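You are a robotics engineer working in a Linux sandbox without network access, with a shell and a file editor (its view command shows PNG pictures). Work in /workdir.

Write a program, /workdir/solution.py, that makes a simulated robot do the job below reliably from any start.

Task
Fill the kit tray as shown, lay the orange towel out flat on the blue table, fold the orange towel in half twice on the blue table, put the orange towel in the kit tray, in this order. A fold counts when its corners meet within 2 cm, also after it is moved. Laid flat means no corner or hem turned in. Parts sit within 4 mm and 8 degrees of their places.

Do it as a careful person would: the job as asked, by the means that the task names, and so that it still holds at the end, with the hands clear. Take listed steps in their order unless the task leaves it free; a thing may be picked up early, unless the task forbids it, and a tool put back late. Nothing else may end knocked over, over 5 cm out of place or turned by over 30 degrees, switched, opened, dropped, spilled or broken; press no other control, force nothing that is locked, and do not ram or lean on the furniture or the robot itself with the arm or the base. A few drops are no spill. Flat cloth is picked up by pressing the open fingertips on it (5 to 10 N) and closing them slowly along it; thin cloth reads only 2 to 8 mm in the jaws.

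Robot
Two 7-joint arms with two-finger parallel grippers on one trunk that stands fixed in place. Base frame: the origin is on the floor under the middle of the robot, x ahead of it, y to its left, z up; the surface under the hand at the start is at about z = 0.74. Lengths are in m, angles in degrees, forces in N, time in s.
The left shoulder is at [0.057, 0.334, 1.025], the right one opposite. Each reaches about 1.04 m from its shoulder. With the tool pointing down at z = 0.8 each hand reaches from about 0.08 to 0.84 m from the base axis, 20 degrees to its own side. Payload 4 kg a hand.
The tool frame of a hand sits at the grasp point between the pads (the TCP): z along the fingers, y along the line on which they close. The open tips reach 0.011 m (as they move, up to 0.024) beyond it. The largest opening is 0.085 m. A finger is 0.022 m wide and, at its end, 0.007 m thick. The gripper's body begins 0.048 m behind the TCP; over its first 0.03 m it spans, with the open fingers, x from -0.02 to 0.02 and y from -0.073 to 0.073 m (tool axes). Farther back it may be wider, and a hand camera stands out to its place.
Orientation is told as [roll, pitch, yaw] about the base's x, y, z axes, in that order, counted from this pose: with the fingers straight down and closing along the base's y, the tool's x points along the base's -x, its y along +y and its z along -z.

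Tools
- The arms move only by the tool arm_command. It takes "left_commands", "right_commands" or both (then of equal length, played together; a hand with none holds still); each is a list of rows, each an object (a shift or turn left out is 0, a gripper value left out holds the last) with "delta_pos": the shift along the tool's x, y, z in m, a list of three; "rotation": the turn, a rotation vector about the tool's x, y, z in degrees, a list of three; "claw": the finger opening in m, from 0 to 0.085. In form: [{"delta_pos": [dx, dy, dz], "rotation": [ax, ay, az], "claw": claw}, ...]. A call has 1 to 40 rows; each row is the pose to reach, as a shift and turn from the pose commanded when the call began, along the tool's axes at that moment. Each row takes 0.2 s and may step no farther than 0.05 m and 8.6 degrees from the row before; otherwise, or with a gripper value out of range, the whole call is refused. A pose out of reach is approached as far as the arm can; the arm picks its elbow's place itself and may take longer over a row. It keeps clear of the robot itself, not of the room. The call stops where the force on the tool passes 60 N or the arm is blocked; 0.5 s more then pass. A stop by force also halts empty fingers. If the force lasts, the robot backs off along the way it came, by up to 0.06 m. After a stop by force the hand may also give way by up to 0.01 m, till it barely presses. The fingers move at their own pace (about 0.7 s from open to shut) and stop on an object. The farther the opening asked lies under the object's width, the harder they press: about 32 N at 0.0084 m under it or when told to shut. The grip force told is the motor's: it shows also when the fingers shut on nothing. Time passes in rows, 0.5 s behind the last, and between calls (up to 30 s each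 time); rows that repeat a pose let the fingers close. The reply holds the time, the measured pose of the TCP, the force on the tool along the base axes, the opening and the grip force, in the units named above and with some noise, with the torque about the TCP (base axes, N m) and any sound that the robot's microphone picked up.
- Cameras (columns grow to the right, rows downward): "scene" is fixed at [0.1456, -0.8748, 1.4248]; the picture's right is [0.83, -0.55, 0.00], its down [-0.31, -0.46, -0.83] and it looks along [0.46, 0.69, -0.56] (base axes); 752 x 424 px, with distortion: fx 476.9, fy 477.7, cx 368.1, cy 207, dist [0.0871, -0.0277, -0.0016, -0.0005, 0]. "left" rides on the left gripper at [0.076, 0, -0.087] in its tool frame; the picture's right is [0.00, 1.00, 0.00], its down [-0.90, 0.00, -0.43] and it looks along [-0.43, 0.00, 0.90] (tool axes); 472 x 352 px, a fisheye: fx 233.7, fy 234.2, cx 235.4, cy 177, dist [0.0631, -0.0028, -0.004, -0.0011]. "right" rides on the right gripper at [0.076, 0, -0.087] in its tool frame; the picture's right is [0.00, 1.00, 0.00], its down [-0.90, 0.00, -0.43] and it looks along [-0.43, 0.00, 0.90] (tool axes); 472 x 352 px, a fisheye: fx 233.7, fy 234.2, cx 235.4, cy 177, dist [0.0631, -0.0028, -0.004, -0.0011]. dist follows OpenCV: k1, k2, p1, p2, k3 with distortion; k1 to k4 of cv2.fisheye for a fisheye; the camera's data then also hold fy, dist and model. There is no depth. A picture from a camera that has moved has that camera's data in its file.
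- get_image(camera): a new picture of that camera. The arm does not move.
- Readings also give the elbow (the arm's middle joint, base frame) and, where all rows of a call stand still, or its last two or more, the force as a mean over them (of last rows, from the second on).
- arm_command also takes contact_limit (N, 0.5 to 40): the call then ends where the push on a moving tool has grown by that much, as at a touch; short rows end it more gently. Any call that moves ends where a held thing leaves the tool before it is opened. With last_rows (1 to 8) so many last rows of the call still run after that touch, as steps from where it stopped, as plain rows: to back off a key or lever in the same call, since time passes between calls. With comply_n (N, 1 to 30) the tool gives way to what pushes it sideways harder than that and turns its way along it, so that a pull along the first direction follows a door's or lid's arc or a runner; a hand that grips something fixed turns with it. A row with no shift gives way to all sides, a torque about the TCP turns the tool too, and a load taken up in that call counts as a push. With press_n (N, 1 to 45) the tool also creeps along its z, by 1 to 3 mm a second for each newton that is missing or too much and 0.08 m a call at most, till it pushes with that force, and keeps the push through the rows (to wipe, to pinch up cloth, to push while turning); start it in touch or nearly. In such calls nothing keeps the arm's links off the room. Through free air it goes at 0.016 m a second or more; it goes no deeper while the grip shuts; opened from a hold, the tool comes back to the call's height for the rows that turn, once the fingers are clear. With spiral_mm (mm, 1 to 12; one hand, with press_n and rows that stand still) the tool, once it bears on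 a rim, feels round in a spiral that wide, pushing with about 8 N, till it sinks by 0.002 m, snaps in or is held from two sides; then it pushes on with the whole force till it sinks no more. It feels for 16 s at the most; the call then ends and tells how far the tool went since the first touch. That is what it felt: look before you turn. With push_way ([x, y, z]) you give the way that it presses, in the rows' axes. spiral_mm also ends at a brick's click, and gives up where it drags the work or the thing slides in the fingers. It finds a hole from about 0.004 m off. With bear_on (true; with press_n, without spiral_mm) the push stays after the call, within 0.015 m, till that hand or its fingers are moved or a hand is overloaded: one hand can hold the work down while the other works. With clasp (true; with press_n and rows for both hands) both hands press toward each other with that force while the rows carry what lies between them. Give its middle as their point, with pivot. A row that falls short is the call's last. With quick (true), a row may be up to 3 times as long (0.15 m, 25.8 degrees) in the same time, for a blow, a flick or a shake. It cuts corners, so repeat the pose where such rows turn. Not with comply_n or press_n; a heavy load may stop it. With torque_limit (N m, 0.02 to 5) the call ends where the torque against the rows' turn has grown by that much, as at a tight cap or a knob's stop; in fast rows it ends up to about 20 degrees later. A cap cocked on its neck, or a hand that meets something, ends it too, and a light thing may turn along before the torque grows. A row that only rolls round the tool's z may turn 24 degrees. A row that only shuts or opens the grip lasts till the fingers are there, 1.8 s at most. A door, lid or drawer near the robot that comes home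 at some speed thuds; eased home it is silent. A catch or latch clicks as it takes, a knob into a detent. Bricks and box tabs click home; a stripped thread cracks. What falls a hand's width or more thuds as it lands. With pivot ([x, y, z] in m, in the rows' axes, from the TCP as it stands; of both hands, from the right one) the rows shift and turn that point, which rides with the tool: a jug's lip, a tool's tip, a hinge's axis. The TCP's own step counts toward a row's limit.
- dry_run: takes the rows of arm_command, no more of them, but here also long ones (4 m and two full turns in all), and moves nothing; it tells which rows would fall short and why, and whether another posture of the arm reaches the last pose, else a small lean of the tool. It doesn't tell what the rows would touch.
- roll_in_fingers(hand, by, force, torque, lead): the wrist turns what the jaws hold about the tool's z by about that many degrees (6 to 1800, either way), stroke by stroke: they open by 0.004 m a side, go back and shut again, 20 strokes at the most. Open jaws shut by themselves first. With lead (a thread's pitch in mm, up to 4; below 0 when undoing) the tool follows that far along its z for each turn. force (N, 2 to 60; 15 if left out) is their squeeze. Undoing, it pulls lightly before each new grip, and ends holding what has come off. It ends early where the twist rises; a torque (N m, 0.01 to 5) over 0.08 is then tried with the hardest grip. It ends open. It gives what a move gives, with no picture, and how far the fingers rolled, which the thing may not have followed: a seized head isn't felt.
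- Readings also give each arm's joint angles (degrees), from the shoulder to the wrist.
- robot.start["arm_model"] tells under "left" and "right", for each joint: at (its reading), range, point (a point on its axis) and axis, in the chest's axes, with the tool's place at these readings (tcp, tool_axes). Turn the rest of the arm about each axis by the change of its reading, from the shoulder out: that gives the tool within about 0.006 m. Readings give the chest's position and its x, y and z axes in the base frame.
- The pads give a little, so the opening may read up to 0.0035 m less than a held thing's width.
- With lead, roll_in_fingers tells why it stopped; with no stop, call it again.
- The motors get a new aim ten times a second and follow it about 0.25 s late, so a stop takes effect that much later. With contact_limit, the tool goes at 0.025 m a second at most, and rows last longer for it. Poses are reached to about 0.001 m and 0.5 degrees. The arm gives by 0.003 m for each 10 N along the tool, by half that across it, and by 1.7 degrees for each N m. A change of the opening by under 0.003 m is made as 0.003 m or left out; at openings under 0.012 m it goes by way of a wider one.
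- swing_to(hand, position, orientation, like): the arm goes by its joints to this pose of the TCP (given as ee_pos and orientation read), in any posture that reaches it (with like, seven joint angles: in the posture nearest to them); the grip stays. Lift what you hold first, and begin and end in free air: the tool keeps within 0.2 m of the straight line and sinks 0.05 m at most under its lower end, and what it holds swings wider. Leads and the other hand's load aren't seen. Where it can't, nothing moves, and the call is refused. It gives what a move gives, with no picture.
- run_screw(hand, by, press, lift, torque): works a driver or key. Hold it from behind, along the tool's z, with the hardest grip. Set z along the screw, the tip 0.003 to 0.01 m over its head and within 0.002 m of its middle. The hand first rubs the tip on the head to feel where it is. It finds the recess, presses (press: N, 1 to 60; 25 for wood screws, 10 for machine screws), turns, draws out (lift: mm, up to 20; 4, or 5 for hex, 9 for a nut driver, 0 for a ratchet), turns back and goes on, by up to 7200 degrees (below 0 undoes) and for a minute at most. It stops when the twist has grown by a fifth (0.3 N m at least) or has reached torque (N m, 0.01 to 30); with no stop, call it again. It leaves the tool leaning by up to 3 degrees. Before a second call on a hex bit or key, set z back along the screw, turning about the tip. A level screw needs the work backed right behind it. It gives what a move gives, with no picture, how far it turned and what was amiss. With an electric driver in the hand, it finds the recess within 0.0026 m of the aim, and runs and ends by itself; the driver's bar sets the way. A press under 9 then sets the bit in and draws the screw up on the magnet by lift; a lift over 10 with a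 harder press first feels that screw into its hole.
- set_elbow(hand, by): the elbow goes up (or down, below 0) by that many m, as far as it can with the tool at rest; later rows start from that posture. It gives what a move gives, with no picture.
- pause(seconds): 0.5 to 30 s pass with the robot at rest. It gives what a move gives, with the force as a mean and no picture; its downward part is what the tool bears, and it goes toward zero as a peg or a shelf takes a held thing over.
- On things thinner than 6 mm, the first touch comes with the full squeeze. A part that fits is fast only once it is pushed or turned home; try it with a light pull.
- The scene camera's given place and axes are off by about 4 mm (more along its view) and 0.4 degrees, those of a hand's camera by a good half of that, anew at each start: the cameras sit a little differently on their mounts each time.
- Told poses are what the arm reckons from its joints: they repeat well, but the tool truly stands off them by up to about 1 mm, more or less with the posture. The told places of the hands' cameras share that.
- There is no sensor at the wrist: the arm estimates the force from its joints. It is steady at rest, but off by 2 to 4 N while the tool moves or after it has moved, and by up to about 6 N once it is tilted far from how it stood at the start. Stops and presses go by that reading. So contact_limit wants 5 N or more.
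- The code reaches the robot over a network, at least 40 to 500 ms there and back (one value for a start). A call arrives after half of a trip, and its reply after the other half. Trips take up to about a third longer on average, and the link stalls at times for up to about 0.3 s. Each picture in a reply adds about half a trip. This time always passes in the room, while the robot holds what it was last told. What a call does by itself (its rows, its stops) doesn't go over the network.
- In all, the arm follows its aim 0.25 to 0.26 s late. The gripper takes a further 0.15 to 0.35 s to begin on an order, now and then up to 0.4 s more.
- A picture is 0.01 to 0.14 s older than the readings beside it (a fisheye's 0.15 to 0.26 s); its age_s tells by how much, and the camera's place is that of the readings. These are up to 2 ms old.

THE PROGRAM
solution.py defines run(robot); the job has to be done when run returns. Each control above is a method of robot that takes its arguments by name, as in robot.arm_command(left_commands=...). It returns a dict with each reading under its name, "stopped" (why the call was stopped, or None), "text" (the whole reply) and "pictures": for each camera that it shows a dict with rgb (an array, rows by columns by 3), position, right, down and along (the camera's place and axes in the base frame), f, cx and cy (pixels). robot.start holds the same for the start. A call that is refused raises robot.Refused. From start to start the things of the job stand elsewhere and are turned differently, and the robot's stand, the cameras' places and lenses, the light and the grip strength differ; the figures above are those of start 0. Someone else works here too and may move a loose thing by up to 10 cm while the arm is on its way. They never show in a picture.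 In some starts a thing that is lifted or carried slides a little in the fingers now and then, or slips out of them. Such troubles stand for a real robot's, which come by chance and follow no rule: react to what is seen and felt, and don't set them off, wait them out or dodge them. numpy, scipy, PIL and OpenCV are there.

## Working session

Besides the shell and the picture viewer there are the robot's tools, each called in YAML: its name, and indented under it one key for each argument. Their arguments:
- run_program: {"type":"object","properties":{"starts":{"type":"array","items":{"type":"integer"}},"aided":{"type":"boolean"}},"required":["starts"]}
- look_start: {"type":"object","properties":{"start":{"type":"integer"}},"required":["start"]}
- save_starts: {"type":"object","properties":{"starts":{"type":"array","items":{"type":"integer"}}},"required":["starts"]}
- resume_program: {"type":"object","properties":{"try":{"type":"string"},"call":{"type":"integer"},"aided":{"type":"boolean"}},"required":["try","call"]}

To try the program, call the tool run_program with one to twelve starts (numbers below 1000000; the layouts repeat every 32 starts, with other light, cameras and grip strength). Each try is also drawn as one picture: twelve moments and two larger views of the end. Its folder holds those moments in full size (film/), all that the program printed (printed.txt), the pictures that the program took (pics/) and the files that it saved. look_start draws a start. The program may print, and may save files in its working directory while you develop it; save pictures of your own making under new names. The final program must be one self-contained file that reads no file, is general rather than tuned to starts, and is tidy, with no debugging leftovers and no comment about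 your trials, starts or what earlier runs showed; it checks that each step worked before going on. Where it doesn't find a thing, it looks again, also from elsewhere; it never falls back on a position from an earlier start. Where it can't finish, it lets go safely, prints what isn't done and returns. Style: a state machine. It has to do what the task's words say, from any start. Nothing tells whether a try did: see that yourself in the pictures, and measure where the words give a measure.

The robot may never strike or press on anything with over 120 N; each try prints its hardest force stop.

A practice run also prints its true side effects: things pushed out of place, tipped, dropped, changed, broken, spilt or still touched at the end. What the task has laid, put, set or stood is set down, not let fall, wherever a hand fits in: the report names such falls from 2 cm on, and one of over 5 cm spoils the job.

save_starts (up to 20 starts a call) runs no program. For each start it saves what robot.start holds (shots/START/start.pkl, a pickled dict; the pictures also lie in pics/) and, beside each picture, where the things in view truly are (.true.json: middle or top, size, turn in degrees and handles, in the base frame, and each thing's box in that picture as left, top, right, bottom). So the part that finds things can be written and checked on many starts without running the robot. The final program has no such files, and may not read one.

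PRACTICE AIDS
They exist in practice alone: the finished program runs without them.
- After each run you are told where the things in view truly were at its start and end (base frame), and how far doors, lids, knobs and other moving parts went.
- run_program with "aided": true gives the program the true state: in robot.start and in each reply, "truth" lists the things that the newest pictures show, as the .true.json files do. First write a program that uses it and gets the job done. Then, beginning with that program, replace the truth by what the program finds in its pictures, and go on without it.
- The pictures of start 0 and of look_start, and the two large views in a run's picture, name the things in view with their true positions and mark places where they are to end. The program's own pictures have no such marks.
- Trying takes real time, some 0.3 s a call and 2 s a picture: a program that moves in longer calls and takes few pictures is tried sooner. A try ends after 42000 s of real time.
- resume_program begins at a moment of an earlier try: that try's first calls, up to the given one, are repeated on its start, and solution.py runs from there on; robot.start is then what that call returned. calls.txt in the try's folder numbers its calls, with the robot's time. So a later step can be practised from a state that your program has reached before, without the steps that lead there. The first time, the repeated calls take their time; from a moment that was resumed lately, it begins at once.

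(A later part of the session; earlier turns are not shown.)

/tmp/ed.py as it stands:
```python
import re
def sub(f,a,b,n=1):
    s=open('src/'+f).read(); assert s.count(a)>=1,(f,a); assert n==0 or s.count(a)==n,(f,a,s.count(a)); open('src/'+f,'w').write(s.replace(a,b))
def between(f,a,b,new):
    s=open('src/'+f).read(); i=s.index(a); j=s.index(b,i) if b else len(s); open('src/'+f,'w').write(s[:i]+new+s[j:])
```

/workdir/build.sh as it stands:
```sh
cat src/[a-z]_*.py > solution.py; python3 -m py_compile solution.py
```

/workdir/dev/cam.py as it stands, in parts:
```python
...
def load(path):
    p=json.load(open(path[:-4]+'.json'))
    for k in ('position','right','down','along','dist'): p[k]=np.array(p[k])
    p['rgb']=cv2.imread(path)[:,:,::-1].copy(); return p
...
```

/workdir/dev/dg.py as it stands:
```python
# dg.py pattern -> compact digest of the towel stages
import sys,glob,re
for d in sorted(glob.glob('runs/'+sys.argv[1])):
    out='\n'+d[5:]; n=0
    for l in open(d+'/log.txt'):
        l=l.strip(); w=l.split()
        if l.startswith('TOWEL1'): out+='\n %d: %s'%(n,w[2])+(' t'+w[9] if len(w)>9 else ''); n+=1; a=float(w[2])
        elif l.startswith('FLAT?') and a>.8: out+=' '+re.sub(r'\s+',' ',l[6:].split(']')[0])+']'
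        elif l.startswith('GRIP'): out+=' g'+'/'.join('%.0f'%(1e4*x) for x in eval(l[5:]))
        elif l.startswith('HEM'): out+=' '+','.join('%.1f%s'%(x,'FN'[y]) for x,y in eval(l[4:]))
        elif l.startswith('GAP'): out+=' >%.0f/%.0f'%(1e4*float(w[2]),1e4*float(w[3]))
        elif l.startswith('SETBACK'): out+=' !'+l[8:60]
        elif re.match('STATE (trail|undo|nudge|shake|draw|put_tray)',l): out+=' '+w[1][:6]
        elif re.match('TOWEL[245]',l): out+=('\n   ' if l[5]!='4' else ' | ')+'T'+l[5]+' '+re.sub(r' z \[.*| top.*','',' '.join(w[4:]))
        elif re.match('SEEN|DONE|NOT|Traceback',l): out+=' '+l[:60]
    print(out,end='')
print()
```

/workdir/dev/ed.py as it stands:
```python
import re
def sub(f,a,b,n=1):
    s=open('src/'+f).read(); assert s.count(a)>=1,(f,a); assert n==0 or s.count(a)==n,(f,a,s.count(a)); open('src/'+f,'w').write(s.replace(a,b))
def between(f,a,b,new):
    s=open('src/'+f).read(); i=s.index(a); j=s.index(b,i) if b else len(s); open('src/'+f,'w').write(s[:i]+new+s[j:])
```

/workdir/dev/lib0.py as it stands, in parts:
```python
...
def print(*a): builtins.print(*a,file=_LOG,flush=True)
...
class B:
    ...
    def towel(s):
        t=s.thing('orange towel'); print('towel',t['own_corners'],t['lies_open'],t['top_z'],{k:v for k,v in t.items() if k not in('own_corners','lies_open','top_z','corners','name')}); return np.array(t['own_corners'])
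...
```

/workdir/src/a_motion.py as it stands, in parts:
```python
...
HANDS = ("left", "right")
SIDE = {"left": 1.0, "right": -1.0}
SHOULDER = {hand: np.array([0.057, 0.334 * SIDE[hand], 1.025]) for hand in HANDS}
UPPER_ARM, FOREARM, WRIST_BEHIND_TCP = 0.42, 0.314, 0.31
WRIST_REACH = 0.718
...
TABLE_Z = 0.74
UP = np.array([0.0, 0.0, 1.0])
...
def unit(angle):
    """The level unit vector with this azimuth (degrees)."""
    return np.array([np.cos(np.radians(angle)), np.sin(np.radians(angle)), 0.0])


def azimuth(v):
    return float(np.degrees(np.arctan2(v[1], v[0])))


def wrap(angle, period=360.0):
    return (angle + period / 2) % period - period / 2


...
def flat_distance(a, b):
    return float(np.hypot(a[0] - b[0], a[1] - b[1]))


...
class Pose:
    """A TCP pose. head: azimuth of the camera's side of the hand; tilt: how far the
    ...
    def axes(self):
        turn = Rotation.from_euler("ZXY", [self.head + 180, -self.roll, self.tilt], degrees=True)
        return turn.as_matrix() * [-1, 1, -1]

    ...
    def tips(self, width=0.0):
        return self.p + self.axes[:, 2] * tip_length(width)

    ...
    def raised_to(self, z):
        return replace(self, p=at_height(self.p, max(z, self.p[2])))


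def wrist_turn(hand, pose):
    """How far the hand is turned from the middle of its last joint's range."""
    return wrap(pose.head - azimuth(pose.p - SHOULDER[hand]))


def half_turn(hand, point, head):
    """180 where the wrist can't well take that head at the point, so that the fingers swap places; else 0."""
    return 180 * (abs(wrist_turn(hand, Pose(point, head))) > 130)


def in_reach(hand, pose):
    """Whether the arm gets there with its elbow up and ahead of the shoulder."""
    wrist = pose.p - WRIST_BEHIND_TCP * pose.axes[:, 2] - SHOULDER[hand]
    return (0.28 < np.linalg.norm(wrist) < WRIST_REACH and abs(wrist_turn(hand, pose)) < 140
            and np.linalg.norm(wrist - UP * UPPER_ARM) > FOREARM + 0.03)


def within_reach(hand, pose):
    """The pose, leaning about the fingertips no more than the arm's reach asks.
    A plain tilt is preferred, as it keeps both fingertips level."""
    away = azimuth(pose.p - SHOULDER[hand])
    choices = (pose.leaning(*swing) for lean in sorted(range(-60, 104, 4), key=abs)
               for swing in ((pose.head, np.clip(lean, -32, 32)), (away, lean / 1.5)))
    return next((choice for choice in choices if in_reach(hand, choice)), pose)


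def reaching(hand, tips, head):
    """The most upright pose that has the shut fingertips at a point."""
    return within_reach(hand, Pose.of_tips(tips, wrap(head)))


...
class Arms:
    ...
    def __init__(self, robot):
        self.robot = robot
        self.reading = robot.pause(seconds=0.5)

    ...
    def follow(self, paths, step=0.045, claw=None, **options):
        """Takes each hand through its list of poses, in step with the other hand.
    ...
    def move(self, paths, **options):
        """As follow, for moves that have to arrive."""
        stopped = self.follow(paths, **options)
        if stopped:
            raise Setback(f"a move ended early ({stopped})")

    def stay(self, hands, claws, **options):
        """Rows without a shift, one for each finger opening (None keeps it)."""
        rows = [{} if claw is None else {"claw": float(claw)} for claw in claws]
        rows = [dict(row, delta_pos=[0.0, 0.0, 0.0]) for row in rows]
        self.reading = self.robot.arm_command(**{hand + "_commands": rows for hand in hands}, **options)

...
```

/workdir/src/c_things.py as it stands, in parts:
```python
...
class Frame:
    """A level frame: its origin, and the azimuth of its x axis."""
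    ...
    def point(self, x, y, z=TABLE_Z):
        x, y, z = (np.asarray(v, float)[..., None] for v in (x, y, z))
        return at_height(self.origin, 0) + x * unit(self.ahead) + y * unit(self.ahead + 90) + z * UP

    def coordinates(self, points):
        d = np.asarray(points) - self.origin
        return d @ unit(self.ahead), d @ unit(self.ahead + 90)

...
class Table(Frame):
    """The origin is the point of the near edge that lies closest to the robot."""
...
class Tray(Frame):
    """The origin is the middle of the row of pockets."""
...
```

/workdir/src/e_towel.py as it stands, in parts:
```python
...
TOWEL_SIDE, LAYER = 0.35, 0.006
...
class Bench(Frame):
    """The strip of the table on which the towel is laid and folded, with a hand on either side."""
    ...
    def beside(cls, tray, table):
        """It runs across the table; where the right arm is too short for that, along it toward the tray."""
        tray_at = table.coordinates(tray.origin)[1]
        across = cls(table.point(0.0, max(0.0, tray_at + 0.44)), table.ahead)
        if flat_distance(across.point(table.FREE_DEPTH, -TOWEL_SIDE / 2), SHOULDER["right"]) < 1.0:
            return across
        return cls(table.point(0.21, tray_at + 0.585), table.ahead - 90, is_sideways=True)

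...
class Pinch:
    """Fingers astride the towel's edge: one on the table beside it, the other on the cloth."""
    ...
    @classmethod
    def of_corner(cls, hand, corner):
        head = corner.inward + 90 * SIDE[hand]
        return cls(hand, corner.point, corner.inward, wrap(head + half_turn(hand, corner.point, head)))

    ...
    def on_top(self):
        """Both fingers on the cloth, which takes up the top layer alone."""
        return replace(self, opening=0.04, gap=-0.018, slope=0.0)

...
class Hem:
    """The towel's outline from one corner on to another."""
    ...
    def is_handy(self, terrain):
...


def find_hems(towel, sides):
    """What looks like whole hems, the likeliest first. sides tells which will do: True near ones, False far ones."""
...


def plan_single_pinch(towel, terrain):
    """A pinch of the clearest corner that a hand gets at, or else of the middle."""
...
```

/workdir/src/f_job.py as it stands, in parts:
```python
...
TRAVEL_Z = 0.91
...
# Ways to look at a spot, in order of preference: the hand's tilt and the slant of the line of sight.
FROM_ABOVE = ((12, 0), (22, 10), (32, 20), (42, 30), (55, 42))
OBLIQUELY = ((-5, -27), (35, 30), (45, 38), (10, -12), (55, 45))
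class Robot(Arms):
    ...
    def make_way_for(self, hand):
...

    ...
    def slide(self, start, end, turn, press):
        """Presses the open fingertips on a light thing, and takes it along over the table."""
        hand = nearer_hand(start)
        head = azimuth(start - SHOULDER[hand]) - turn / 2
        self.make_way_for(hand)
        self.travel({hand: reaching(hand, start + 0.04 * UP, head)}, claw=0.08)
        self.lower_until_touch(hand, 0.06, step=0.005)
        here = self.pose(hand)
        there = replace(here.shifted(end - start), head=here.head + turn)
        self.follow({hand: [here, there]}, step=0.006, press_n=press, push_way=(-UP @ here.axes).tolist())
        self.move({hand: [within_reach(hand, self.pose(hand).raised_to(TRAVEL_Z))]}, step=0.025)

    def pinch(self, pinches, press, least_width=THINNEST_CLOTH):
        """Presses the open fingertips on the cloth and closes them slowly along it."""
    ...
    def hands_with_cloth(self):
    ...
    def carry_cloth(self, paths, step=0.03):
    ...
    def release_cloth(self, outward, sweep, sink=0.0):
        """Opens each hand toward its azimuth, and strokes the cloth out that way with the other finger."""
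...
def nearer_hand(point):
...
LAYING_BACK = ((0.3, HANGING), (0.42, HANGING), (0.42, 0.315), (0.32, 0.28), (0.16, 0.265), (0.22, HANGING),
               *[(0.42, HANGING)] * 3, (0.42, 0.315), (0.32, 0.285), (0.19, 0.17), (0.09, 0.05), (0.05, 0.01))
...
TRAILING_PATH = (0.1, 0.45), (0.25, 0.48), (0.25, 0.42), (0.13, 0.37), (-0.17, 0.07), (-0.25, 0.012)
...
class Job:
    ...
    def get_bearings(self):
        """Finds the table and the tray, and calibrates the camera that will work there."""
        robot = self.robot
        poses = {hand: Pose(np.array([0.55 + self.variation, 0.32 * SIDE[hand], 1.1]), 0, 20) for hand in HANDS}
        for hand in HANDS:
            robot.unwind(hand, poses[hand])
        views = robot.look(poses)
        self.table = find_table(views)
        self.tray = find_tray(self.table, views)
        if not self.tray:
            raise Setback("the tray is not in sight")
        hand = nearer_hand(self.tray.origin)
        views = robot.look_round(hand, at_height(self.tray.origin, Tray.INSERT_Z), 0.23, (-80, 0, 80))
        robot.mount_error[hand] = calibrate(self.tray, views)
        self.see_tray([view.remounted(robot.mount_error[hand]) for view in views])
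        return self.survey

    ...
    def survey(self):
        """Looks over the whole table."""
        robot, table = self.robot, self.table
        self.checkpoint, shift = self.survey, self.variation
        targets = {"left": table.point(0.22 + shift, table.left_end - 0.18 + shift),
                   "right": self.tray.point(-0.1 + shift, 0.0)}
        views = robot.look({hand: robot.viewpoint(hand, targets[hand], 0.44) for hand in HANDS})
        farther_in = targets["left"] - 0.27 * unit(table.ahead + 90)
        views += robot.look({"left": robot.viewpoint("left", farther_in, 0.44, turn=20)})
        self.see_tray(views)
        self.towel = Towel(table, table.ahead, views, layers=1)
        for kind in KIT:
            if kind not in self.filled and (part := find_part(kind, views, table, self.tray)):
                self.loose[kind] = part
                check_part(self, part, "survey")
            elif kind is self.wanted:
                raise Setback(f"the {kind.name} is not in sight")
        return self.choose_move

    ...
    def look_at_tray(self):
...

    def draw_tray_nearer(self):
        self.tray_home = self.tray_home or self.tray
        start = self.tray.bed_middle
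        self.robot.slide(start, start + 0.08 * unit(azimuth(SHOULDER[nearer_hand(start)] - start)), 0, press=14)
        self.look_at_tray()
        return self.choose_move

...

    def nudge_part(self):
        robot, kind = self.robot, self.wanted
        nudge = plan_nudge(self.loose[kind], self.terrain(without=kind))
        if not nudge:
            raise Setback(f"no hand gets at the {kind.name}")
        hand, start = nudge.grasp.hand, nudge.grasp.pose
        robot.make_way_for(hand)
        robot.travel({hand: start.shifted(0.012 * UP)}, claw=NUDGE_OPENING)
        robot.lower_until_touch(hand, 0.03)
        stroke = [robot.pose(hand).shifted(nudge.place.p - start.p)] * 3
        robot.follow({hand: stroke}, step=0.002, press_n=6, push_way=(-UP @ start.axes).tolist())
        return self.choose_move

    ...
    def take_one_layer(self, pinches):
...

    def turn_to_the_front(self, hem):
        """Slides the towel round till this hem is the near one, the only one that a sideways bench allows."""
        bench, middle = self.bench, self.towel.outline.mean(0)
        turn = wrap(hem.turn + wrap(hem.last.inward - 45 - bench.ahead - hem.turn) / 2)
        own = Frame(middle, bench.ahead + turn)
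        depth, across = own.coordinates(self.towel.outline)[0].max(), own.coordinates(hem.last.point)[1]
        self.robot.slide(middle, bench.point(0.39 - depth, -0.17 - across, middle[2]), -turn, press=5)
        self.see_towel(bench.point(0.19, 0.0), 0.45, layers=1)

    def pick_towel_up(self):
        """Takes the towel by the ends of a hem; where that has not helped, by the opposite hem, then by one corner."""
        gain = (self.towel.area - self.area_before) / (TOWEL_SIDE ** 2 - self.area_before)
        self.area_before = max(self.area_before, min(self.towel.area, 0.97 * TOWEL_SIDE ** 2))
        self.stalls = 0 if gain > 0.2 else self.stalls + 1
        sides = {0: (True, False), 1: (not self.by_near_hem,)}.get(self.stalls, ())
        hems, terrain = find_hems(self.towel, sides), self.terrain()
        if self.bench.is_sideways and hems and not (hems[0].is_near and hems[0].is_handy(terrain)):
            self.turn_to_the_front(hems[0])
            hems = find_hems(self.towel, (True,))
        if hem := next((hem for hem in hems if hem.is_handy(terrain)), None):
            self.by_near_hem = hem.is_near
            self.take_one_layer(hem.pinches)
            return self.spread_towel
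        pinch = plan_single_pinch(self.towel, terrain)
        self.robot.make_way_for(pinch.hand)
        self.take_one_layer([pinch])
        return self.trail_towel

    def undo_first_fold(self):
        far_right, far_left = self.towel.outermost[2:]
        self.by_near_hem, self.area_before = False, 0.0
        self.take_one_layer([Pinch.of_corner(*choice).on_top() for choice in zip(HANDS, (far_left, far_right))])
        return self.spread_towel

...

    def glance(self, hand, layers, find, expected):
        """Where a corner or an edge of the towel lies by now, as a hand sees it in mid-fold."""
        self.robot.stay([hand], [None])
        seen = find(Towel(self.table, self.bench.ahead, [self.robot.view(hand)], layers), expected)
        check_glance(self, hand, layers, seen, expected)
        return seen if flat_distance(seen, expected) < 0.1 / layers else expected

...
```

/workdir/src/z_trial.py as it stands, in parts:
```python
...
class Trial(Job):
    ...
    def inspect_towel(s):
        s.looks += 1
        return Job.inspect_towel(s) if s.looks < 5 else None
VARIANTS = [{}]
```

View /workdir/view/a.png

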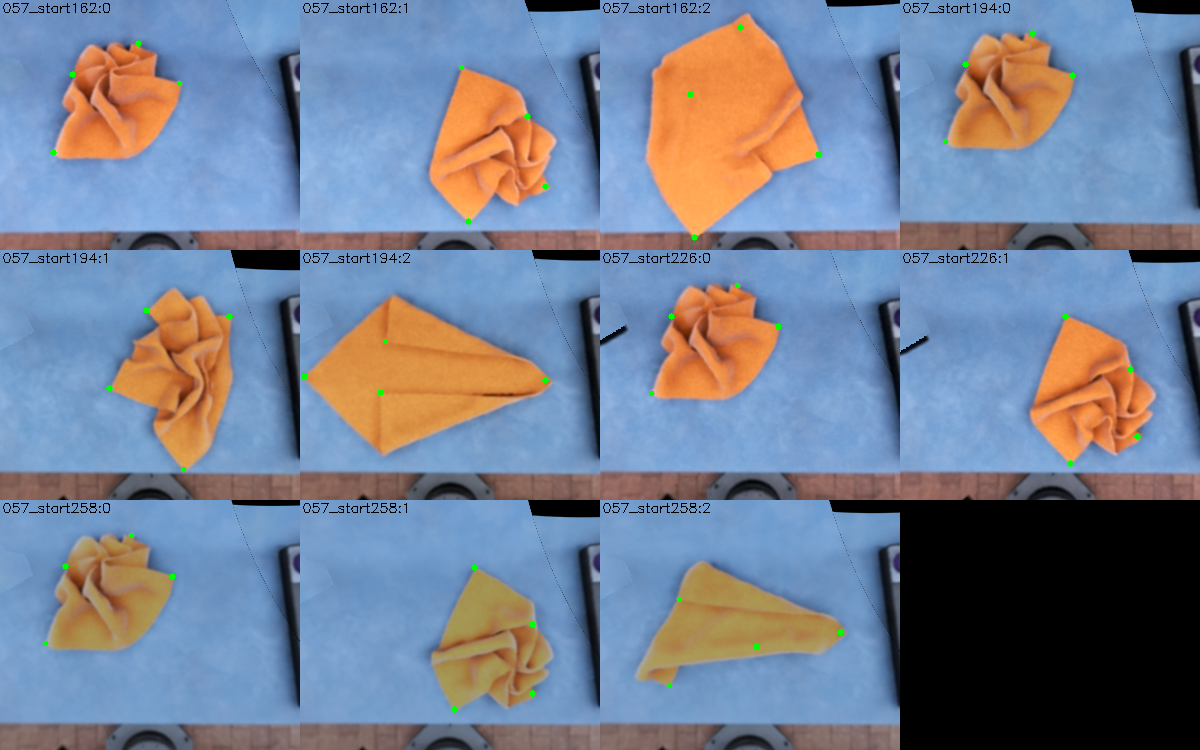

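```bash
cd /workdir && diff old/src_056/e_towel.py src/e_towel.py | head -120; python3 - <<'E'
import pickle
s=pickle.load(open('shots/2/start.pkl','rb'))
print([j['range'] for j in s['arm_model']['left']['joints']] if 'joints' in s['arm_model']['left'] else s['arm_model']['left'])
E
grep -n -A3 "STATE trail" runs/057_start162/log.txt | head -12 | cut -c1-420; grep -A8 "STATE draw_tray" runs/057_start258/log.txt | cut -c1-330 | head -24
```

```text
36,37c36,37
<     def __init__(self, table, views, z=TABLE_Z + LAYER / 2):
<         self.ahead, cell = table.ahead, 0.001
---
>     def __init__(self, table, ahead, views, layers):
>         self.ahead, cell, z = ahead, 0.001, TABLE_Z + layers * LAYER / 2
92c92,93
<         points = np.array([at_height(p, TABLE_Z) for p in cv2.boxPoints(cv2.minAreaRect(np.float32(self.outline[:, :2])))])
---
>         rectangle = cv2.minAreaRect(np.float32(self.outline[:, :2]))
>         points = np.array([at_height(p, TABLE_Z) for p in cv2.boxPoints(rectangle)])
125,130d125
<     def hem_doubt(self, first, second):
<         """Small where the outline from one corner on to the other looks like one whole hem."""
<         length = (second.index - first.index) % len(self.outline) * self.STEP
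<         return (first.doubt + second.doubt + min(abs(length - TOWEL_SIDE + 0.005) / 0.02, 4)
<                 + max(0.0, flat_distance(first.point, second.point) - TOWEL_SIDE - 0.01) / 0.02)
< 
134a130,148
> class Bench(Frame):
>     """The strip of the table on which the towel is laid and folded, with a hand on either side."""
>     is_sideways: bool = False
> 
>     @classmethod
>     def beside(cls, tray, table):
>         """It runs across the table; where the right arm is too short for that, along it toward the tray."""
>         tray_at = table.coordinates(tray.origin)[1]
>         across = cls(table.point(0.0, max(0.0, tray_at + 0.44)), table.ahead)
>         if flat_distance(across.point(table.FREE_DEPTH, -TOWEL_SIDE / 2), SHOULDER["right"]) < 1.0:
>             return across
>         return cls(table.point(0.21, tray_at + 0.585), table.ahead - 90, is_sideways=True)
> 
>     def half_turn(self, hand, turn):
>         """Whether a hand works the other way round here; turn is that of the left hand, mirrored for the right."""
>         return half_turn(hand, self.point(0.2, SIDE[hand] * TOWEL_SIDE / 2), self.ahead + SIDE[hand] * turn)
> 
> 
> @dataclass(frozen=True)
147c161,162
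<         return cls(hand, corner.point, corner.inward, wrap(corner.inward + 90 * SIDE[hand]))
---
>         head = corner.inward + 90 * SIDE[hand]
>         return cls(hand, corner.point, corner.inward, wrap(head + half_turn(hand, corner.point, head)))
182,196c197,220
< def plan_hem(towel, terrain, sides):
<     """Pinches for the two corners most likely to end one hem, and whether that is the near hem; or None.
<     sides tells which hems will do: True the near one, False the far one."""
<     options = []
<     for first, second in itertools.permutations(towel.corners, 2):
<         inward = wrap(azimuth(second.point - first.point) + 90 - towel.ahead)
<         is_near = abs(inward) < 90
<         doubt = towel.hem_doubt(first, second)
<         pinches = [Pinch.of_corner(*choice) for choice in zip(HANDS, (first, second) if is_near else (second, first))]
<         if (is_near in sides and doubt < 9 and abs(wrap(inward, 180)) < 50
<                 and flat_distance(first.point, second.point) > 0.22
<                 and all(pinch.is_possible(terrain) for pinch in pinches)):
<             options.append((doubt + 2 * (not is_near), pinches, is_near))
<     log("HEM", sorted((round(float(o[0]), 1), bool(o[2])) for o in options)[:2])
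<     return min(options, key=lambda option: option[0])[1:] if options else None
---
> class Hem:
>     """The towel's outline from one corner on to another."""
> 
>     def __init__(self, towel, first, second):
>         length = (second.index - first.index) % len(towel.outline) * towel.STEP
>         self.span = flat_distance(first.point, second.point)
>         self.doubt = (first.doubt + second.doubt + min(abs(length - TOWEL_SIDE + 0.005) / 0.02, 4)
>                       + max(0.0, self.span - TOWEL_SIDE - 0.01) / 0.02)
>         self.turn = wrap(azimuth(second.point - first.point) + 90 - towel.ahead)  # 0 for a straight near hem
>         self.is_near = abs(self.turn) < 90
>         self.last = second
>         ends = (first, second) if self.is_near else (second, first)
>         self.pinches = [Pinch.of_corner(*choice) for choice in zip(HANDS, ends)]
> 
>     def is_handy(self, terrain):
>         return abs(wrap(self.turn, 180)) < 50 and all(pinch.is_possible(terrain) for pinch in self.pinches)
> 
> 
> def find_hems(towel, sides):
>     """What looks like whole hems, the likeliest first. sides tells which will do: True near ones, False far ones."""
>     hems = [Hem(towel, *ends) for ends in itertools.permutations(towel.corners, 2)]
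>     hems = [hem for hem in hems if hem.is_near in sides and hem.doubt < 9 and hem.span > 0.22]
>     log("HEM", sorted((round(float(h.doubt + 2 * (not h.is_near)), 1), bool(h.is_near)) for h in hems)[:3])
>     return sorted(hems, key=lambda hem: hem.doubt + 2 * (abs(hem.turn) > 50))
{'at': [-55.56, 25.19, 25.36, 82.67, -10.9, 74.56, -98.29], 'range': [[-175.0, 175.0], [-126.0, 126.0], [-175.0, 175.0], [2.0, 145.0], [-175.0, 175.0], [-117.0, 117.0], [-175.0, 175.0]], 'point': [[0.06, 0.33, -0.1284], [0.0556, 0.333, 0.0], [0.1009, 0.4105, 0.1904], [0.1577, 0.4831, 0.3796], [0.1929, 0.6807, 0.323], [0.2078, 0.7817, 0.2948], [0.208, 0.7817, 0.1274]], 'axis': [[0.0, 0.0, -1.0], [-0.8247, 0.5656, 0.0], [0.2407, 0.3509, 0.9049], [-0.9644, 0.1915, 0.1823], [0.1391, 0.9539, -0.266], [-0.9895, 0.1443, 0.0], [0.0001, 0.0003, -1.0]], 'slides': [False, False, False, False, False, False, False], 'tcp': [0.208, 0.7818, -0.0147], 'tool_axes': [[-1.0, 0.0001, -0.0001], [0.0001, 1.0, 0.0003], [0.0001, 0.0003, -1.0]]}
418:STATE trail_towel
419-   #263 602.9 l [0.621, 0.3972, 0.894] [-0.1, 0.1, -137.7] F [0.4, -0.2, -0.4] w 0.0023 39.8 q [12, 45, 36, 74, -26, 69, -17]  
420-   #264 609.0 l [0.2841, 0.7471, 1.2345] [-0.1, 0.2, -136.0] F [0.1, -1.0, -0.5] w 0.0023 39.6 q [-63, 27, -2, 35, 1, 117, 17]  ['left hand out of reach, approached as far as the arm can: row 22 (row 22: joint 6 at its end (1 is at the shoulder); short by 0.012 m and 0.0 degrees)']
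421-SETBACK a move ended early (out of reach)
--
423:STATE trail_towel
424-   #265 610.1 l [0.282, 0.7444, 1.2834] [0.1, 8.1, -136.1] F [-0.1, -0.2, 0.2] w 0.0023 39.0 q [-66, 24, -6, 31, 0, 118, 17]  
425-   #266 612.9 l [0.2831, 0.7451, 1.2363] [0.1, 0.0, -135.7] F [-0.4, -0.3, 0.3] w 0.0023 40.0 q [-64, 28, -4, 35, 2, 118, 16]  ['left hand out of reach, approached as far as the arm can: row 10 (row 10: joint 6 at its end (1 is at the shoulder); short by 0.013 m and 0.0 degrees)']
426-SETBACK a move ended early (out of reach)
--
428:STATE trail_towel
429-   #267 614.0 l [0.2806, 0.7423, 1.286] [-0.2, 8.3, -135.4] F [0.8, -1.7, -0.5] w 0.0023 40.0 q [-65, 24, -4, 31, 0, 117, 17]  
STATE draw_tray_nearer
   #32 70.3 l [0.7692, 0.2128, 0.8032] [-0.1, 3.9, 170.2] F [1.1, -1.1, 0.5] w 0.0804 0.0 q [16, 69, 28, 35, -27, 76, 9]  
   #33 73.3 l [0.7686, 0.2126, 0.7577] [0.0, 3.8, 170.1] F [-0.5, -0.1, 0.9] w 0.0804 0.1 q [17, 72, 29, 37, -29, 71, 11] {'contact_limit': 7} ["stopped in row 12 (left hand): the force on the tool changed by as much as was asked; the commanded pose now lies on the row's line, as far along as the tool got"]
   #34 77.4 l [0.6955, 0.2245, 0.758] [-0.2, 4.6, 170.1] F [2.3, -1.1, 14.0] w 0.0784 5.7 q [22, 60, 27, 66, -29, 55, 18] {'press_n': 14} 
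   #35 78.5 l [0.6912, 0.225, 0.8016] [-0.2, 3.8, 170.3] F [1.0, 0.3, -0.2] w 0.0808 0.0 q [22, 57, 28, 65, -27, 60, 16]  ['stopped in row 3 (left hand): the held thing left the tool; the commanded pose is now the measured one']
SETBACK a move ended early (stopped in row 3 (left hand): the held thing left the tool; the commanded pose is now the measured one)
STATE recover
   #36 80.4 l [0.6912, 0.2254, 0.9292] [-0.2, 3.8, 170.3] F [1.1, -0.5, 0.3] w 0.0808 0.0 q [21, 49, 29, 55, -22, 76, 12]  
   #37 81.2 r [0.3661, -0.7762, 1.0426] [0.1, 15.2, 125.2] F [-3.0, -0.7, -1.1] w 0.0852 0.1 q [-40, 22, 24, 83, -12, 62, 10]  
```

```bash
cd /workdir && cp -r src old/src_057 && cat > /tmp/e.py <<'E'
exec(open('dev/ed.py').read())
between('a_motion.py','def half_turn(','def within_reach(','''def in_reach(hand, pose):
    """Whether the arm gets there with its elbow up and ahead of the shoulder, and its wrist within range."""
    wrist = pose.p - WRIST_BEHIND_TCP * pose.axes[:, 2] - SHOULDER[hand]
    span = np.linalg.norm(wrist)
    if not 0.28 < span < WRIST_REACH or np.linalg.norm(wrist - UP * UPPER_ARM) < FOREARM + 0.03:
        return False
    rise = np.arcsin(wrist[2] / span) - np.arccos((span ** 2 + FOREARM ** 2 - UPPER_ARM ** 2) / (2 * span * FOREARM))
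    forearm = np.cos(rise) * unit(azimuth(wrist)) + np.sin(rise) * UP
    return abs(wrist_turn(hand, pose)) < 140 and forearm @ pose.axes[:, 2] > np.cos(np.radians(114))


''')
sub('f_job.py','FROM_ABOVE = ((12, 0), (22, 10), (32, 20), (42, 30), (55, 42))','FROM_ABOVE = ((12, 0), (22, 10), (32, 20), (42, 30), (55, 42), (0, -12), (-10, -22))')
sub('f_job.py','''        self.move({hand: [within_reach(hand, self.pose(hand).raised_to(TRAVEL_Z))]}, step=0.025)

    def pinch''','''        self.follow({hand: [within_reach(hand, self.pose(hand).raised_to(TRAVEL_Z))]}, step=0.025)

    def pinch''')
between('f_job.py','    def draw_tray_nearer(self):','    def nudge_part(self):','''    def slide_tray(self, by):
        start, self.tray = self.tray.bed_middle, replace(self.tray, origin=self.tray.origin + by)
        self.robot.slide(start, start + by, 0, press=16)

    def draw_tray_nearer(self):
        self.tray_home = self.tray_home or self.tray
        self.slide_tray(0.08 * unit(azimuth(SHOULDER[nearer_hand(self.tray.origin)] - self.tray.bed_middle)))
        self.look_at_tray()
        return self.choose_move

    def put_tray_back(self):
        self.checkpoint = self.put_tray_back
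        self.look_at_tray()
        if flat_distance(self.tray.bed_middle, self.tray_home.bed_middle) < 0.015:
            return self.inspect_towel
        self.tries += 1
        self.slide_tray(self.tray_home.bed_middle - self.tray.bed_middle)
        return self.put_tray_back

''')
between('e_towel.py','    def half_turn(self, hand, turn):','@dataclass(frozen=True)\nclass Pinch','''    def half_turn(self, hand, turn):
        """180 where a wrist can't well take that turn (the left hand's, mirrored for the right one) here,
        so that the fingers swap places; else 0."""
        pose = Pose(self.point(0.2, SIDE[hand] * TOWEL_SIDE / 2), self.ahead + SIDE[hand] * turn)
        return 180 * (abs(wrist_turn(hand, pose)) > 130)


''')
between('e_towel.py','    def of_corner(cls, hand, corner):','    @classmethod\n    def of_middle','''    def of_corner(cls, hand, corner, bench):
        """Along the corner's diagonal, or as nearly so as the arm's reach allows."""
        across = 90 * SIDE[hand] + bench.half_turn(hand, 45)
        choices = [cls(hand, corner.point, corner.inward + skew, wrap(corner.inward + skew + across))
                   for skew in (0, -10, 10, -20, 20)]
        return next((pinch for pinch in choices if pinch.pose), choices[0])

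''')
sub('e_towel.py','    def __init__(self, towel, first, second):','    def __init__(self, towel, first, second, bench):')
sub('e_towel.py','+ 90 - towel.ahead)  # 0','+ 90 - bench.ahead)  # 0')
sub('e_towel.py','[Pinch.of_corner(*choice) for choice in zip(HANDS, ends)]','[Pinch.of_corner(*choice, bench) for choice in zip(HANDS, ends)]')
sub('e_towel.py','def find_hems(towel, sides):','def find_hems(towel, bench, sides):')
sub('e_towel.py','Hem(towel, *ends) for','Hem(towel, *ends, bench) for')
between('f_job.py','    def turn_to_the_front(self, hem):','    def undo_first_fold(self):','''    def turn_to_the_front(self, hem):
        """Slides the towel round till this hem is the near one."""
        bench, middle = self.bench, self.towel.outline.mean(0)
        turn = wrap(hem.turn + wrap(hem.last.inward - 45 - bench.ahead - hem.turn) / 2)
        own = Frame(middle, bench.ahead + turn)
        depth, across = own.coordinates(self.towel.outline)[0].max(), own.coordinates(hem.last.point)[1]
        self.tries, self.area_before = self.tries + 1, 0.0
        self.robot.slide(middle, bench.point(0.39 - depth, -0.16 - across, middle[2]), -turn, press=5)

    def pick_towel_up(self):
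        """Takes the towel by the ends of a hem; where that has not helped, by the opposite hem, then by one corner."""
        gain = (self.towel.area - self.area_before) / (TOWEL_SIDE ** 2 - self.area_before)
        self.area_before = max(self.area_before, min(self.towel.area, 0.97 * TOWEL_SIDE ** 2))
        self.stalls = 0 if gain > 0.2 else self.stalls + 1
        sides = {0: (True, False), 1: (not self.by_near_hem,)}.get(self.stalls, ())
        terrain = self.terrain()
        for hem in find_hems(self.towel, self.bench, sides):
            if hem.is_handy(terrain):
                self.by_near_hem = hem.is_near or self.bench.is_sideways
                self.take_one_layer(hem.pinches)
                return self.spread_towel
            if self.bench.is_sideways:
                self.turn_to_the_front(hem)
                return self.inspect_towel
        pinch = plan_single_pinch(self.towel, terrain)
        self.robot.make_way_for(pinch.hand)
        self.take_one_layer([pinch])
        return self.trail_towel

''')
sub('f_job.py','''        self.take_one_layer([Pinch.of_corner(*choice).on_top() for choice in zip(HANDS, (far_left, far_right))])''','''        self.take_one_layer([Pinch.of_corner(hand, corner, self.bench).on_top()
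                             for hand, corner in zip(HANDS, (far_left, far_right))])''')
E
python3 /tmp/e.py; cat > /tmp/t.py <<'E'
exec(open('dev/off.py').read())
log=lambda *a:None
# which laying stations change under the new reach model, for typical tables
for org,ahead,trayy in (((.37,0),0,-.44),((.5,0),0,-.3),((.37,.37),45,-.395)):
    tb=Table(np.array([*org,0.]),ahead,-.6,.4); tr=Tray(tb.point(.33,trayy),ahead); b=Bench.beside(tr,tb)
    print(b, [b.half_turn(h,t) for h in HANDS for t in (45,-45,-90)])
    for hand,side in SIDE.items():
        ps=[reaching(hand,b.point(d,side*.145,TABLE_Z+h),b.ahead+side*45+b.half_turn(hand,45)) for d,h in LAYING_BACK]
        print(hand,' '.join('%d/%d%s'%(p.tilt,p.roll,'' if in_reach(hand,p) else '!') for p in ps))
        lane=max(0,trayy+.44)+.03
        ps=[reaching(hand,tb.point(.2,lane+side*a,TABLE_Z+h),tb.ahead) for a,h in TRAILING_PATH]
        print('  trail',' '.join('%d/%d%s'%(p.tilt,p.roll,'' if in_reach(hand,p) else '!') for p in ps))
E
python3 /tmp/t.py
```

```text
Bench(origin=array([0.37, 0.  , 0.74]), ahead=0, is_sideways=False) [0, 0, 0, 0, 0, 0]
left 5/-9 14/-22 12/-20 2/-4 0/0 0/0 14/-22 14/-22 14/-22 12/-20 2/-4 0/0 0/0 0/0
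  trail 8/0 8/0 0/0 0/0 0/0 11/0
right 5/9 14/22 12/20 2/4 0/0 0/0 14/22 14/22 14/22 12/20 2/4 0/0 0/0 0/0
  trail 11/0 8/0 0/0 0/0 11/0 10/12
Bench(origin=array([0.5 , 0.14, 0.74]), ahead=0, is_sideways=False) [0, 0, 0, 0, 0, 0]
left 18/-19 31/-30 29/-28 31/0 0/0 20/0 31/-30 31/-30 31/-30 29/-28 14/-15 0/0 0/0 0/0
  trail 20/0 24/0 20/0 11/0 4/0 11/0
right 13/32 28/47 26/44 12/29 2/7 8/22 28/47 28/47 28/47 26/44 12/29 1/5 0/0 0/0
  trail 32/18 31/0 24/0 31/0 30/27 46/40
Bench(origin=array([0.3841, 0.6528, 0.74  ]), ahead=-45, is_sideways=True) [0, 0, 180, 180, 0, 0]
left 15/0 24/0 20/0 11/0 0/0 11/0 24/0 24/0 24/0 20/0 11/0 0/0 0/0 0/0
  trail 0/0 3/0 0/0 0/0 0/0 0/0
right 30/-18 25/-20 20/-17 31/0 29/-12 34/-16 25/-20 25/-20 25/-20 20/-17 31/0 27/0 31/0 30/-8
  trail 65/14 63/5 58/5 57/11 0/0! 0/0!
```

```bash
cd /workdir && cat > /tmp/e.py <<'E'
exec(open('dev/ed.py').read())
sub('e_towel.py','''        return 180 * (abs(wrist_turn(hand, pose)) > 130)
''','''        return 180 * (abs(wrist_turn(hand, pose)) > 130)

    def lane(self, hand):
        """The line along the table on which one hand alone can draw the towel out."""
        if self.is_sideways:
            return Frame(self.point(0.17, min(0.0, 0.1 * SIDE[hand])), self.ahead)
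        return Frame(self.point(0.2, 0.03), self.ahead + 90 * SIDE[hand])
''')
between('f_job.py','''        robot, table = self.robot, self.table
        self.checkpoint, self.area_before = self.inspect_towel, 0.0''','    def glance(','''        robot = self.robot
        self.checkpoint, self.area_before = self.inspect_towel, 0.0
        hand, *others = robot.hands_with_cloth()
        if others:
            robot.stay(others, [0.05])
        here, lane = robot.pose(hand), self.bench.lane(hand)
        robot.carry_cloth({hand: [reaching(hand, here.tips() + 0.05 * UP, here.head)]})
        robot.make_way_for(hand)
        robot.carry_cloth({hand: [reaching(hand, lane.point(along, 0.0, TABLE_Z + height), self.table.ahead)
                                  for along, height in TRAILING_PATH]})
        robot.release_cloth({hand: lane.ahead + 180}, 0.04)
        return self.inspect_towel

''')
E
python3 /tmp/e.py; sed -i 's/s.looks < 5/s.looks < 7/' src/z_trial.py; sh build.sh
```

```text
(no output)
```

run_program:
  starts: [290,322,354,386]
  aided: true

```text
start 290: the program ran to its end; ended at 777 s after 331 calls; force stops 0; side effects: none; picture: runs/058_start290/film.png
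truly, at the start (base frame, m): gloss bottle middle [0.215, 0.9, 0.798], turned 161.0 degrees; rain repellent bottle middle [0.469, 0.489, 0.783], turned -78.0 degrees; scent vial middle [0.322, 0.701, 0.773], turned 36.0 degrees; wax pot middle [0.195, 0.57, 0.764], turned -96.0 degrees; applicator block middle [0.245, 0.761, 0.766], turned 176.0 degrees; orange towel middle [0.495, 0.636, 0.76], its own corners [[0.462, 0.721, 0.743], [0.599, 0.671, 0.746], [0.599, 0.555, 0.743], [0.325, 0.64, 0.743]], 34% lying open; blue table top [0.674, 0.59, 0.74], turned -45.0 degrees; kit tray top [0.771, 0.212, 0.744], turned -45.0 degrees
truly, at the end (base frame, m): gloss bottle middle [0.778, 0.398, 0.806], turned 110.0 degrees; rain repellent bottle middle [0.816, 0.369, 0.791], turned -130.0 degrees; scent vial middle [0.85, 0.345, 0.781], turned 29.0 degrees; wax pot middle [0.892, 0.314, 0.772], turned -65.0 degrees; applicator block middle [0.937, 0.281, 0.774], turned 144.0 degrees; orange towel middle [0.756, 0.22, 0.756], its own corners [[0.785, 0.117, 0.761], [0.771, 0.114, 0.747], [0.763, 0.112, 0.747], [0.769, 0.11, 0.751]], 27% lying open; blue table top [0.674, 0.59, 0.74], turned -45.0 degrees; kit tray top [0.764, 0.214, 0.744], turned -36.0 degrees
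Setback in carry_part: a move ended early (stopped in row 16 (left hand): the held thing left the tool; the commanded pose is now the measured one)
Done: the tray is filled, and the towel lies folded in it.

start 322: the program ran to its end; ended at 781 s after 316 calls; force stops 0; side effects: none; picture: runs/058_start322/film.png
truly, at the start (base frame, m): gloss bottle middle [0.215, 0.9, 0.798], turned 161.0 degrees; rain repellent bottle middle [0.469, 0.489, 0.783], turned -78.0 degrees; scent vial middle [0.322, 0.701, 0.773], turned 36.0 degrees; wax pot middle [0.195, 0.57, 0.764], turned -96.0 degrees; applicator block middle [0.245, 0.761, 0.766], turned 176.0 degrees; orange towel middle [0.495, 0.636, 0.76], its own corners [[0.462, 0.721, 0.743], [0.599, 0.671, 0.746], [0.599, 0.555, 0.743], [0.325, 0.64, 0.743]], 34% lying open; blue table top [0.674, 0.59, 0.74], turned -45.0 degrees; kit tray top [0.771, 0.212, 0.744], turned -45.0 degrees
truly, at the end (base frame, m): gloss bottle middle [0.77, 0.398, 0.806], turned 111.0 degrees; rain repellent bottle middle [0.809, 0.37, 0.791], turned -142.0 degrees; scent vial middle [0.843, 0.347, 0.781], turned -29.0 degrees; wax pot middle [0.885, 0.316, 0.772], turned -86.0 degrees; applicator block middle [0.93, 0.284, 0.774], turned 145.0 degrees; orange towel middle [0.481, 0.529, 0.743], its own corners [[0.723, 0.522, 0.743], [0.468, 0.288, 0.744], [0.243, 0.536, 0.743], [0.488, 0.769, 0.743]], 99% lying open; blue table top [0.674, 0.59, 0.74], turned -45.0 degrees; kit tray top [0.758, 0.214, 0.744], turned -35.0 degrees; kit carton middle [0.756, 0.842, 0.8], turned -28.0 degrees

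start 354: the program ran to its end; ended at 827 s after 367 calls; force stops 0; side effects: none; picture: runs/058_start354/film.png
truly, at the start (base frame, m): gloss bottle middle [0.215, 0.9, 0.798], turned 161.0 degrees; rain repellent bottle middle [0.469, 0.489, 0.783], turned -78.0 degrees; scent vial middle [0.322, 0.701, 0.773], turned 36.0 degrees; wax pot middle [0.195, 0.57, 0.764], turned -96.0 degrees; applicator block middle [0.245, 0.761, 0.766], turned 176.0 degrees; orange towel middle [0.495, 0.636, 0.76], its own corners [[0.462, 0.721, 0.743], [0.599, 0.671, 0.746], [0.599, 0.555, 0.743], [0.325, 0.64, 0.743]], 34% lying open; blue table top [0.674, 0.59, 0.74], turned -45.0 degrees; kit tray top [0.771, 0.212, 0.744], turned -45.0 degrees
truly, at the end (base frame, m): gloss bottle middle [0.763, 0.403, 0.806], turned 107.0 degrees; rain repellent bottle middle [0.803, 0.377, 0.791], turned -125.0 degrees; scent vial middle [0.837, 0.356, 0.781], turned -154.0 degrees; wax pot middle [0.881, 0.327, 0.772], turned -83.0 degrees; applicator block middle [0.928, 0.296, 0.774], turned 147.0 degrees; orange towel middle [0.344, 0.593, 0.746], its own corners [[0.518, 0.717, 0.743], [0.502, 0.541, 0.743], [0.247, 0.46, 0.648], [0.38, 0.618, 0.771]], 47% lying open; blue table top [0.674, 0.59, 0.74], turned -45.0 degrees; kit tray top [0.759, 0.219, 0.744], turned -33.0 degrees; kit carton middle [0.756, 0.842, 0.8], turned -28.0 degrees
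Setback in carry_part: a move ended early (stopped in row 9 (left hand): the held thing left the tool; the commanded pose is now the measured one)

start 386: the program ran to its end; ended at 1054 s after 462 calls; force stops 0; side effects: none; picture: runs/058_start386/film.png
truly, at the start (base frame, m): gloss bottle middle [0.215, 0.9, 0.798], turned 161.0 degrees; rain repellent bottle middle [0.469, 0.489, 0.783], turned -78.0 degrees; scent vial middle [0.322, 0.701, 0.773], turned 36.0 degrees; wax pot middle [0.195, 0.57, 0.764], turned -96.0 degrees; applicator block middle [0.245, 0.761, 0.766], turned 176.0 degrees; orange towel middle [0.495, 0.636, 0.76], its own corners [[0.462, 0.721, 0.743], [0.599, 0.671, 0.746], [0.599, 0.555, 0.743], [0.325, 0.64, 0.743]], 34% lying open; blue table top [0.674, 0.59, 0.74], turned -45.0 degrees; kit tray top [0.771, 0.212, 0.744], turned -45.0 degrees
truly, at the end (base frame, m): gloss bottle middle [0.746, 0.405, 0.806], turned 95.0 degrees; rain repellent bottle middle [0.777, 0.368, 0.791], turned -141.0 degrees; scent vial middle [0.804, 0.337, 0.781], turned 14.0 degrees; wax pot middle [0.836, 0.298, 0.772], turned -101.0 degrees; applicator block middle [0.634, 0.676, 0.754], turned 154.0 degrees; orange towel middle [0.495, 0.636, 0.76], its own corners [[0.462, 0.721, 0.743], [0.599, 0.671, 0.746], [0.599, 0.555, 0.743], [0.325, 0.64, 0.743]], 34% lying open; blue table top [0.674, 0.59, 0.74], turned -45.0 degrees; kit tray top [0.689, 0.229, 0.744], turned -50.0 degrees
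Setback in carry_part: a move ended early (stopped in row 29 (left hand): the held thing left the tool; the commanded pose is now the measured one)
Not done: put the applicator block into its pocket; lay the towel out flat; fold the towel twice; put the towel into the tray.
```

```bash
cd /workdir; python3 dev/dg.py "058_*" | cut -c1-700; rm -f view/a.png; COLS=6 CELL=.0024 python3 dev/tv.py "058_start290" "058_start322" "058_start354"
```

```text
058_start290 !V0 draw_t !a move ended early (stopped in row 16 (left hand): t put_tr put_tr
 0: 0.34 t75 5.9F,7.3N
 1: 0.38 t53 1.1N,5.8N,6.9F g43/36 >40/36
 2: 0.99 t9 [343 341 343 344] g40/40
   T2 362 179 L (-2 -18) R (-14 -1) g83 | T4 180 189 (-0 -6) (-6 -6) (8 -4) MAX 14 g125
   T5 183 187 (-9 -15) (-15 -17) (-10 -10) MAX 23
058_start322 !V0 draw_t put_tr put_tr
 0: 0.34 t75 5.9F,7.1N
 1: 0.39 t52 1.9N,6.3N,6.9N
 2: 0.44 t57 1.9N,6.4N,7.2N g45/35 >40/32
 3: 0.98 t10 [338 337 341 342] g40/27
   T2 371 728 L (0 -16) R (-13 -2) shake_ g32 trail_
 4: 0.47 t25 2.6N,7.0N,7.3N
 5: 0.47 t25 2.7N,6.9N,8.0F g40/35 >40/35
058_start354 !V0 draw_t !a move ended early (stopped in row 9 (left hand): th put_tr put_tr
 0: 0.34 t75 6.1F,7.5N
 1: 0.37 t52 1.5N,5.4N,6.9F g43/40 >43/36
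 2: 0.97 t9 [343 336 332 342] g40/32
   T2 373 722 L (4 -18) R (-9 -6) shake_ g29 trail_
 3: 0.37 t42 5.8N,7.3N,8.4N
 4: 0.36 t43 8.7N,9.0N,10.7F
 5: 0.36 t42 6.0N,7.8N,8.4N g43/76 g76 >43/68
058_start386 !V0 draw_t !a move ended early (stopped in row 29 (left hand): t nudge_ nudge_ nudge_ nudge_ nudge_ nudge_ nudge_ nudge_ nudge_ nudge_ nudge_ nudge_ nudge_ nudge_ nudge_ nudge_ nudge_ nudge_ nudge_ nudge_ nudge_ nudge_ nudge_ nudge_ nudge_ nudge_ nudge_ nudge_
```

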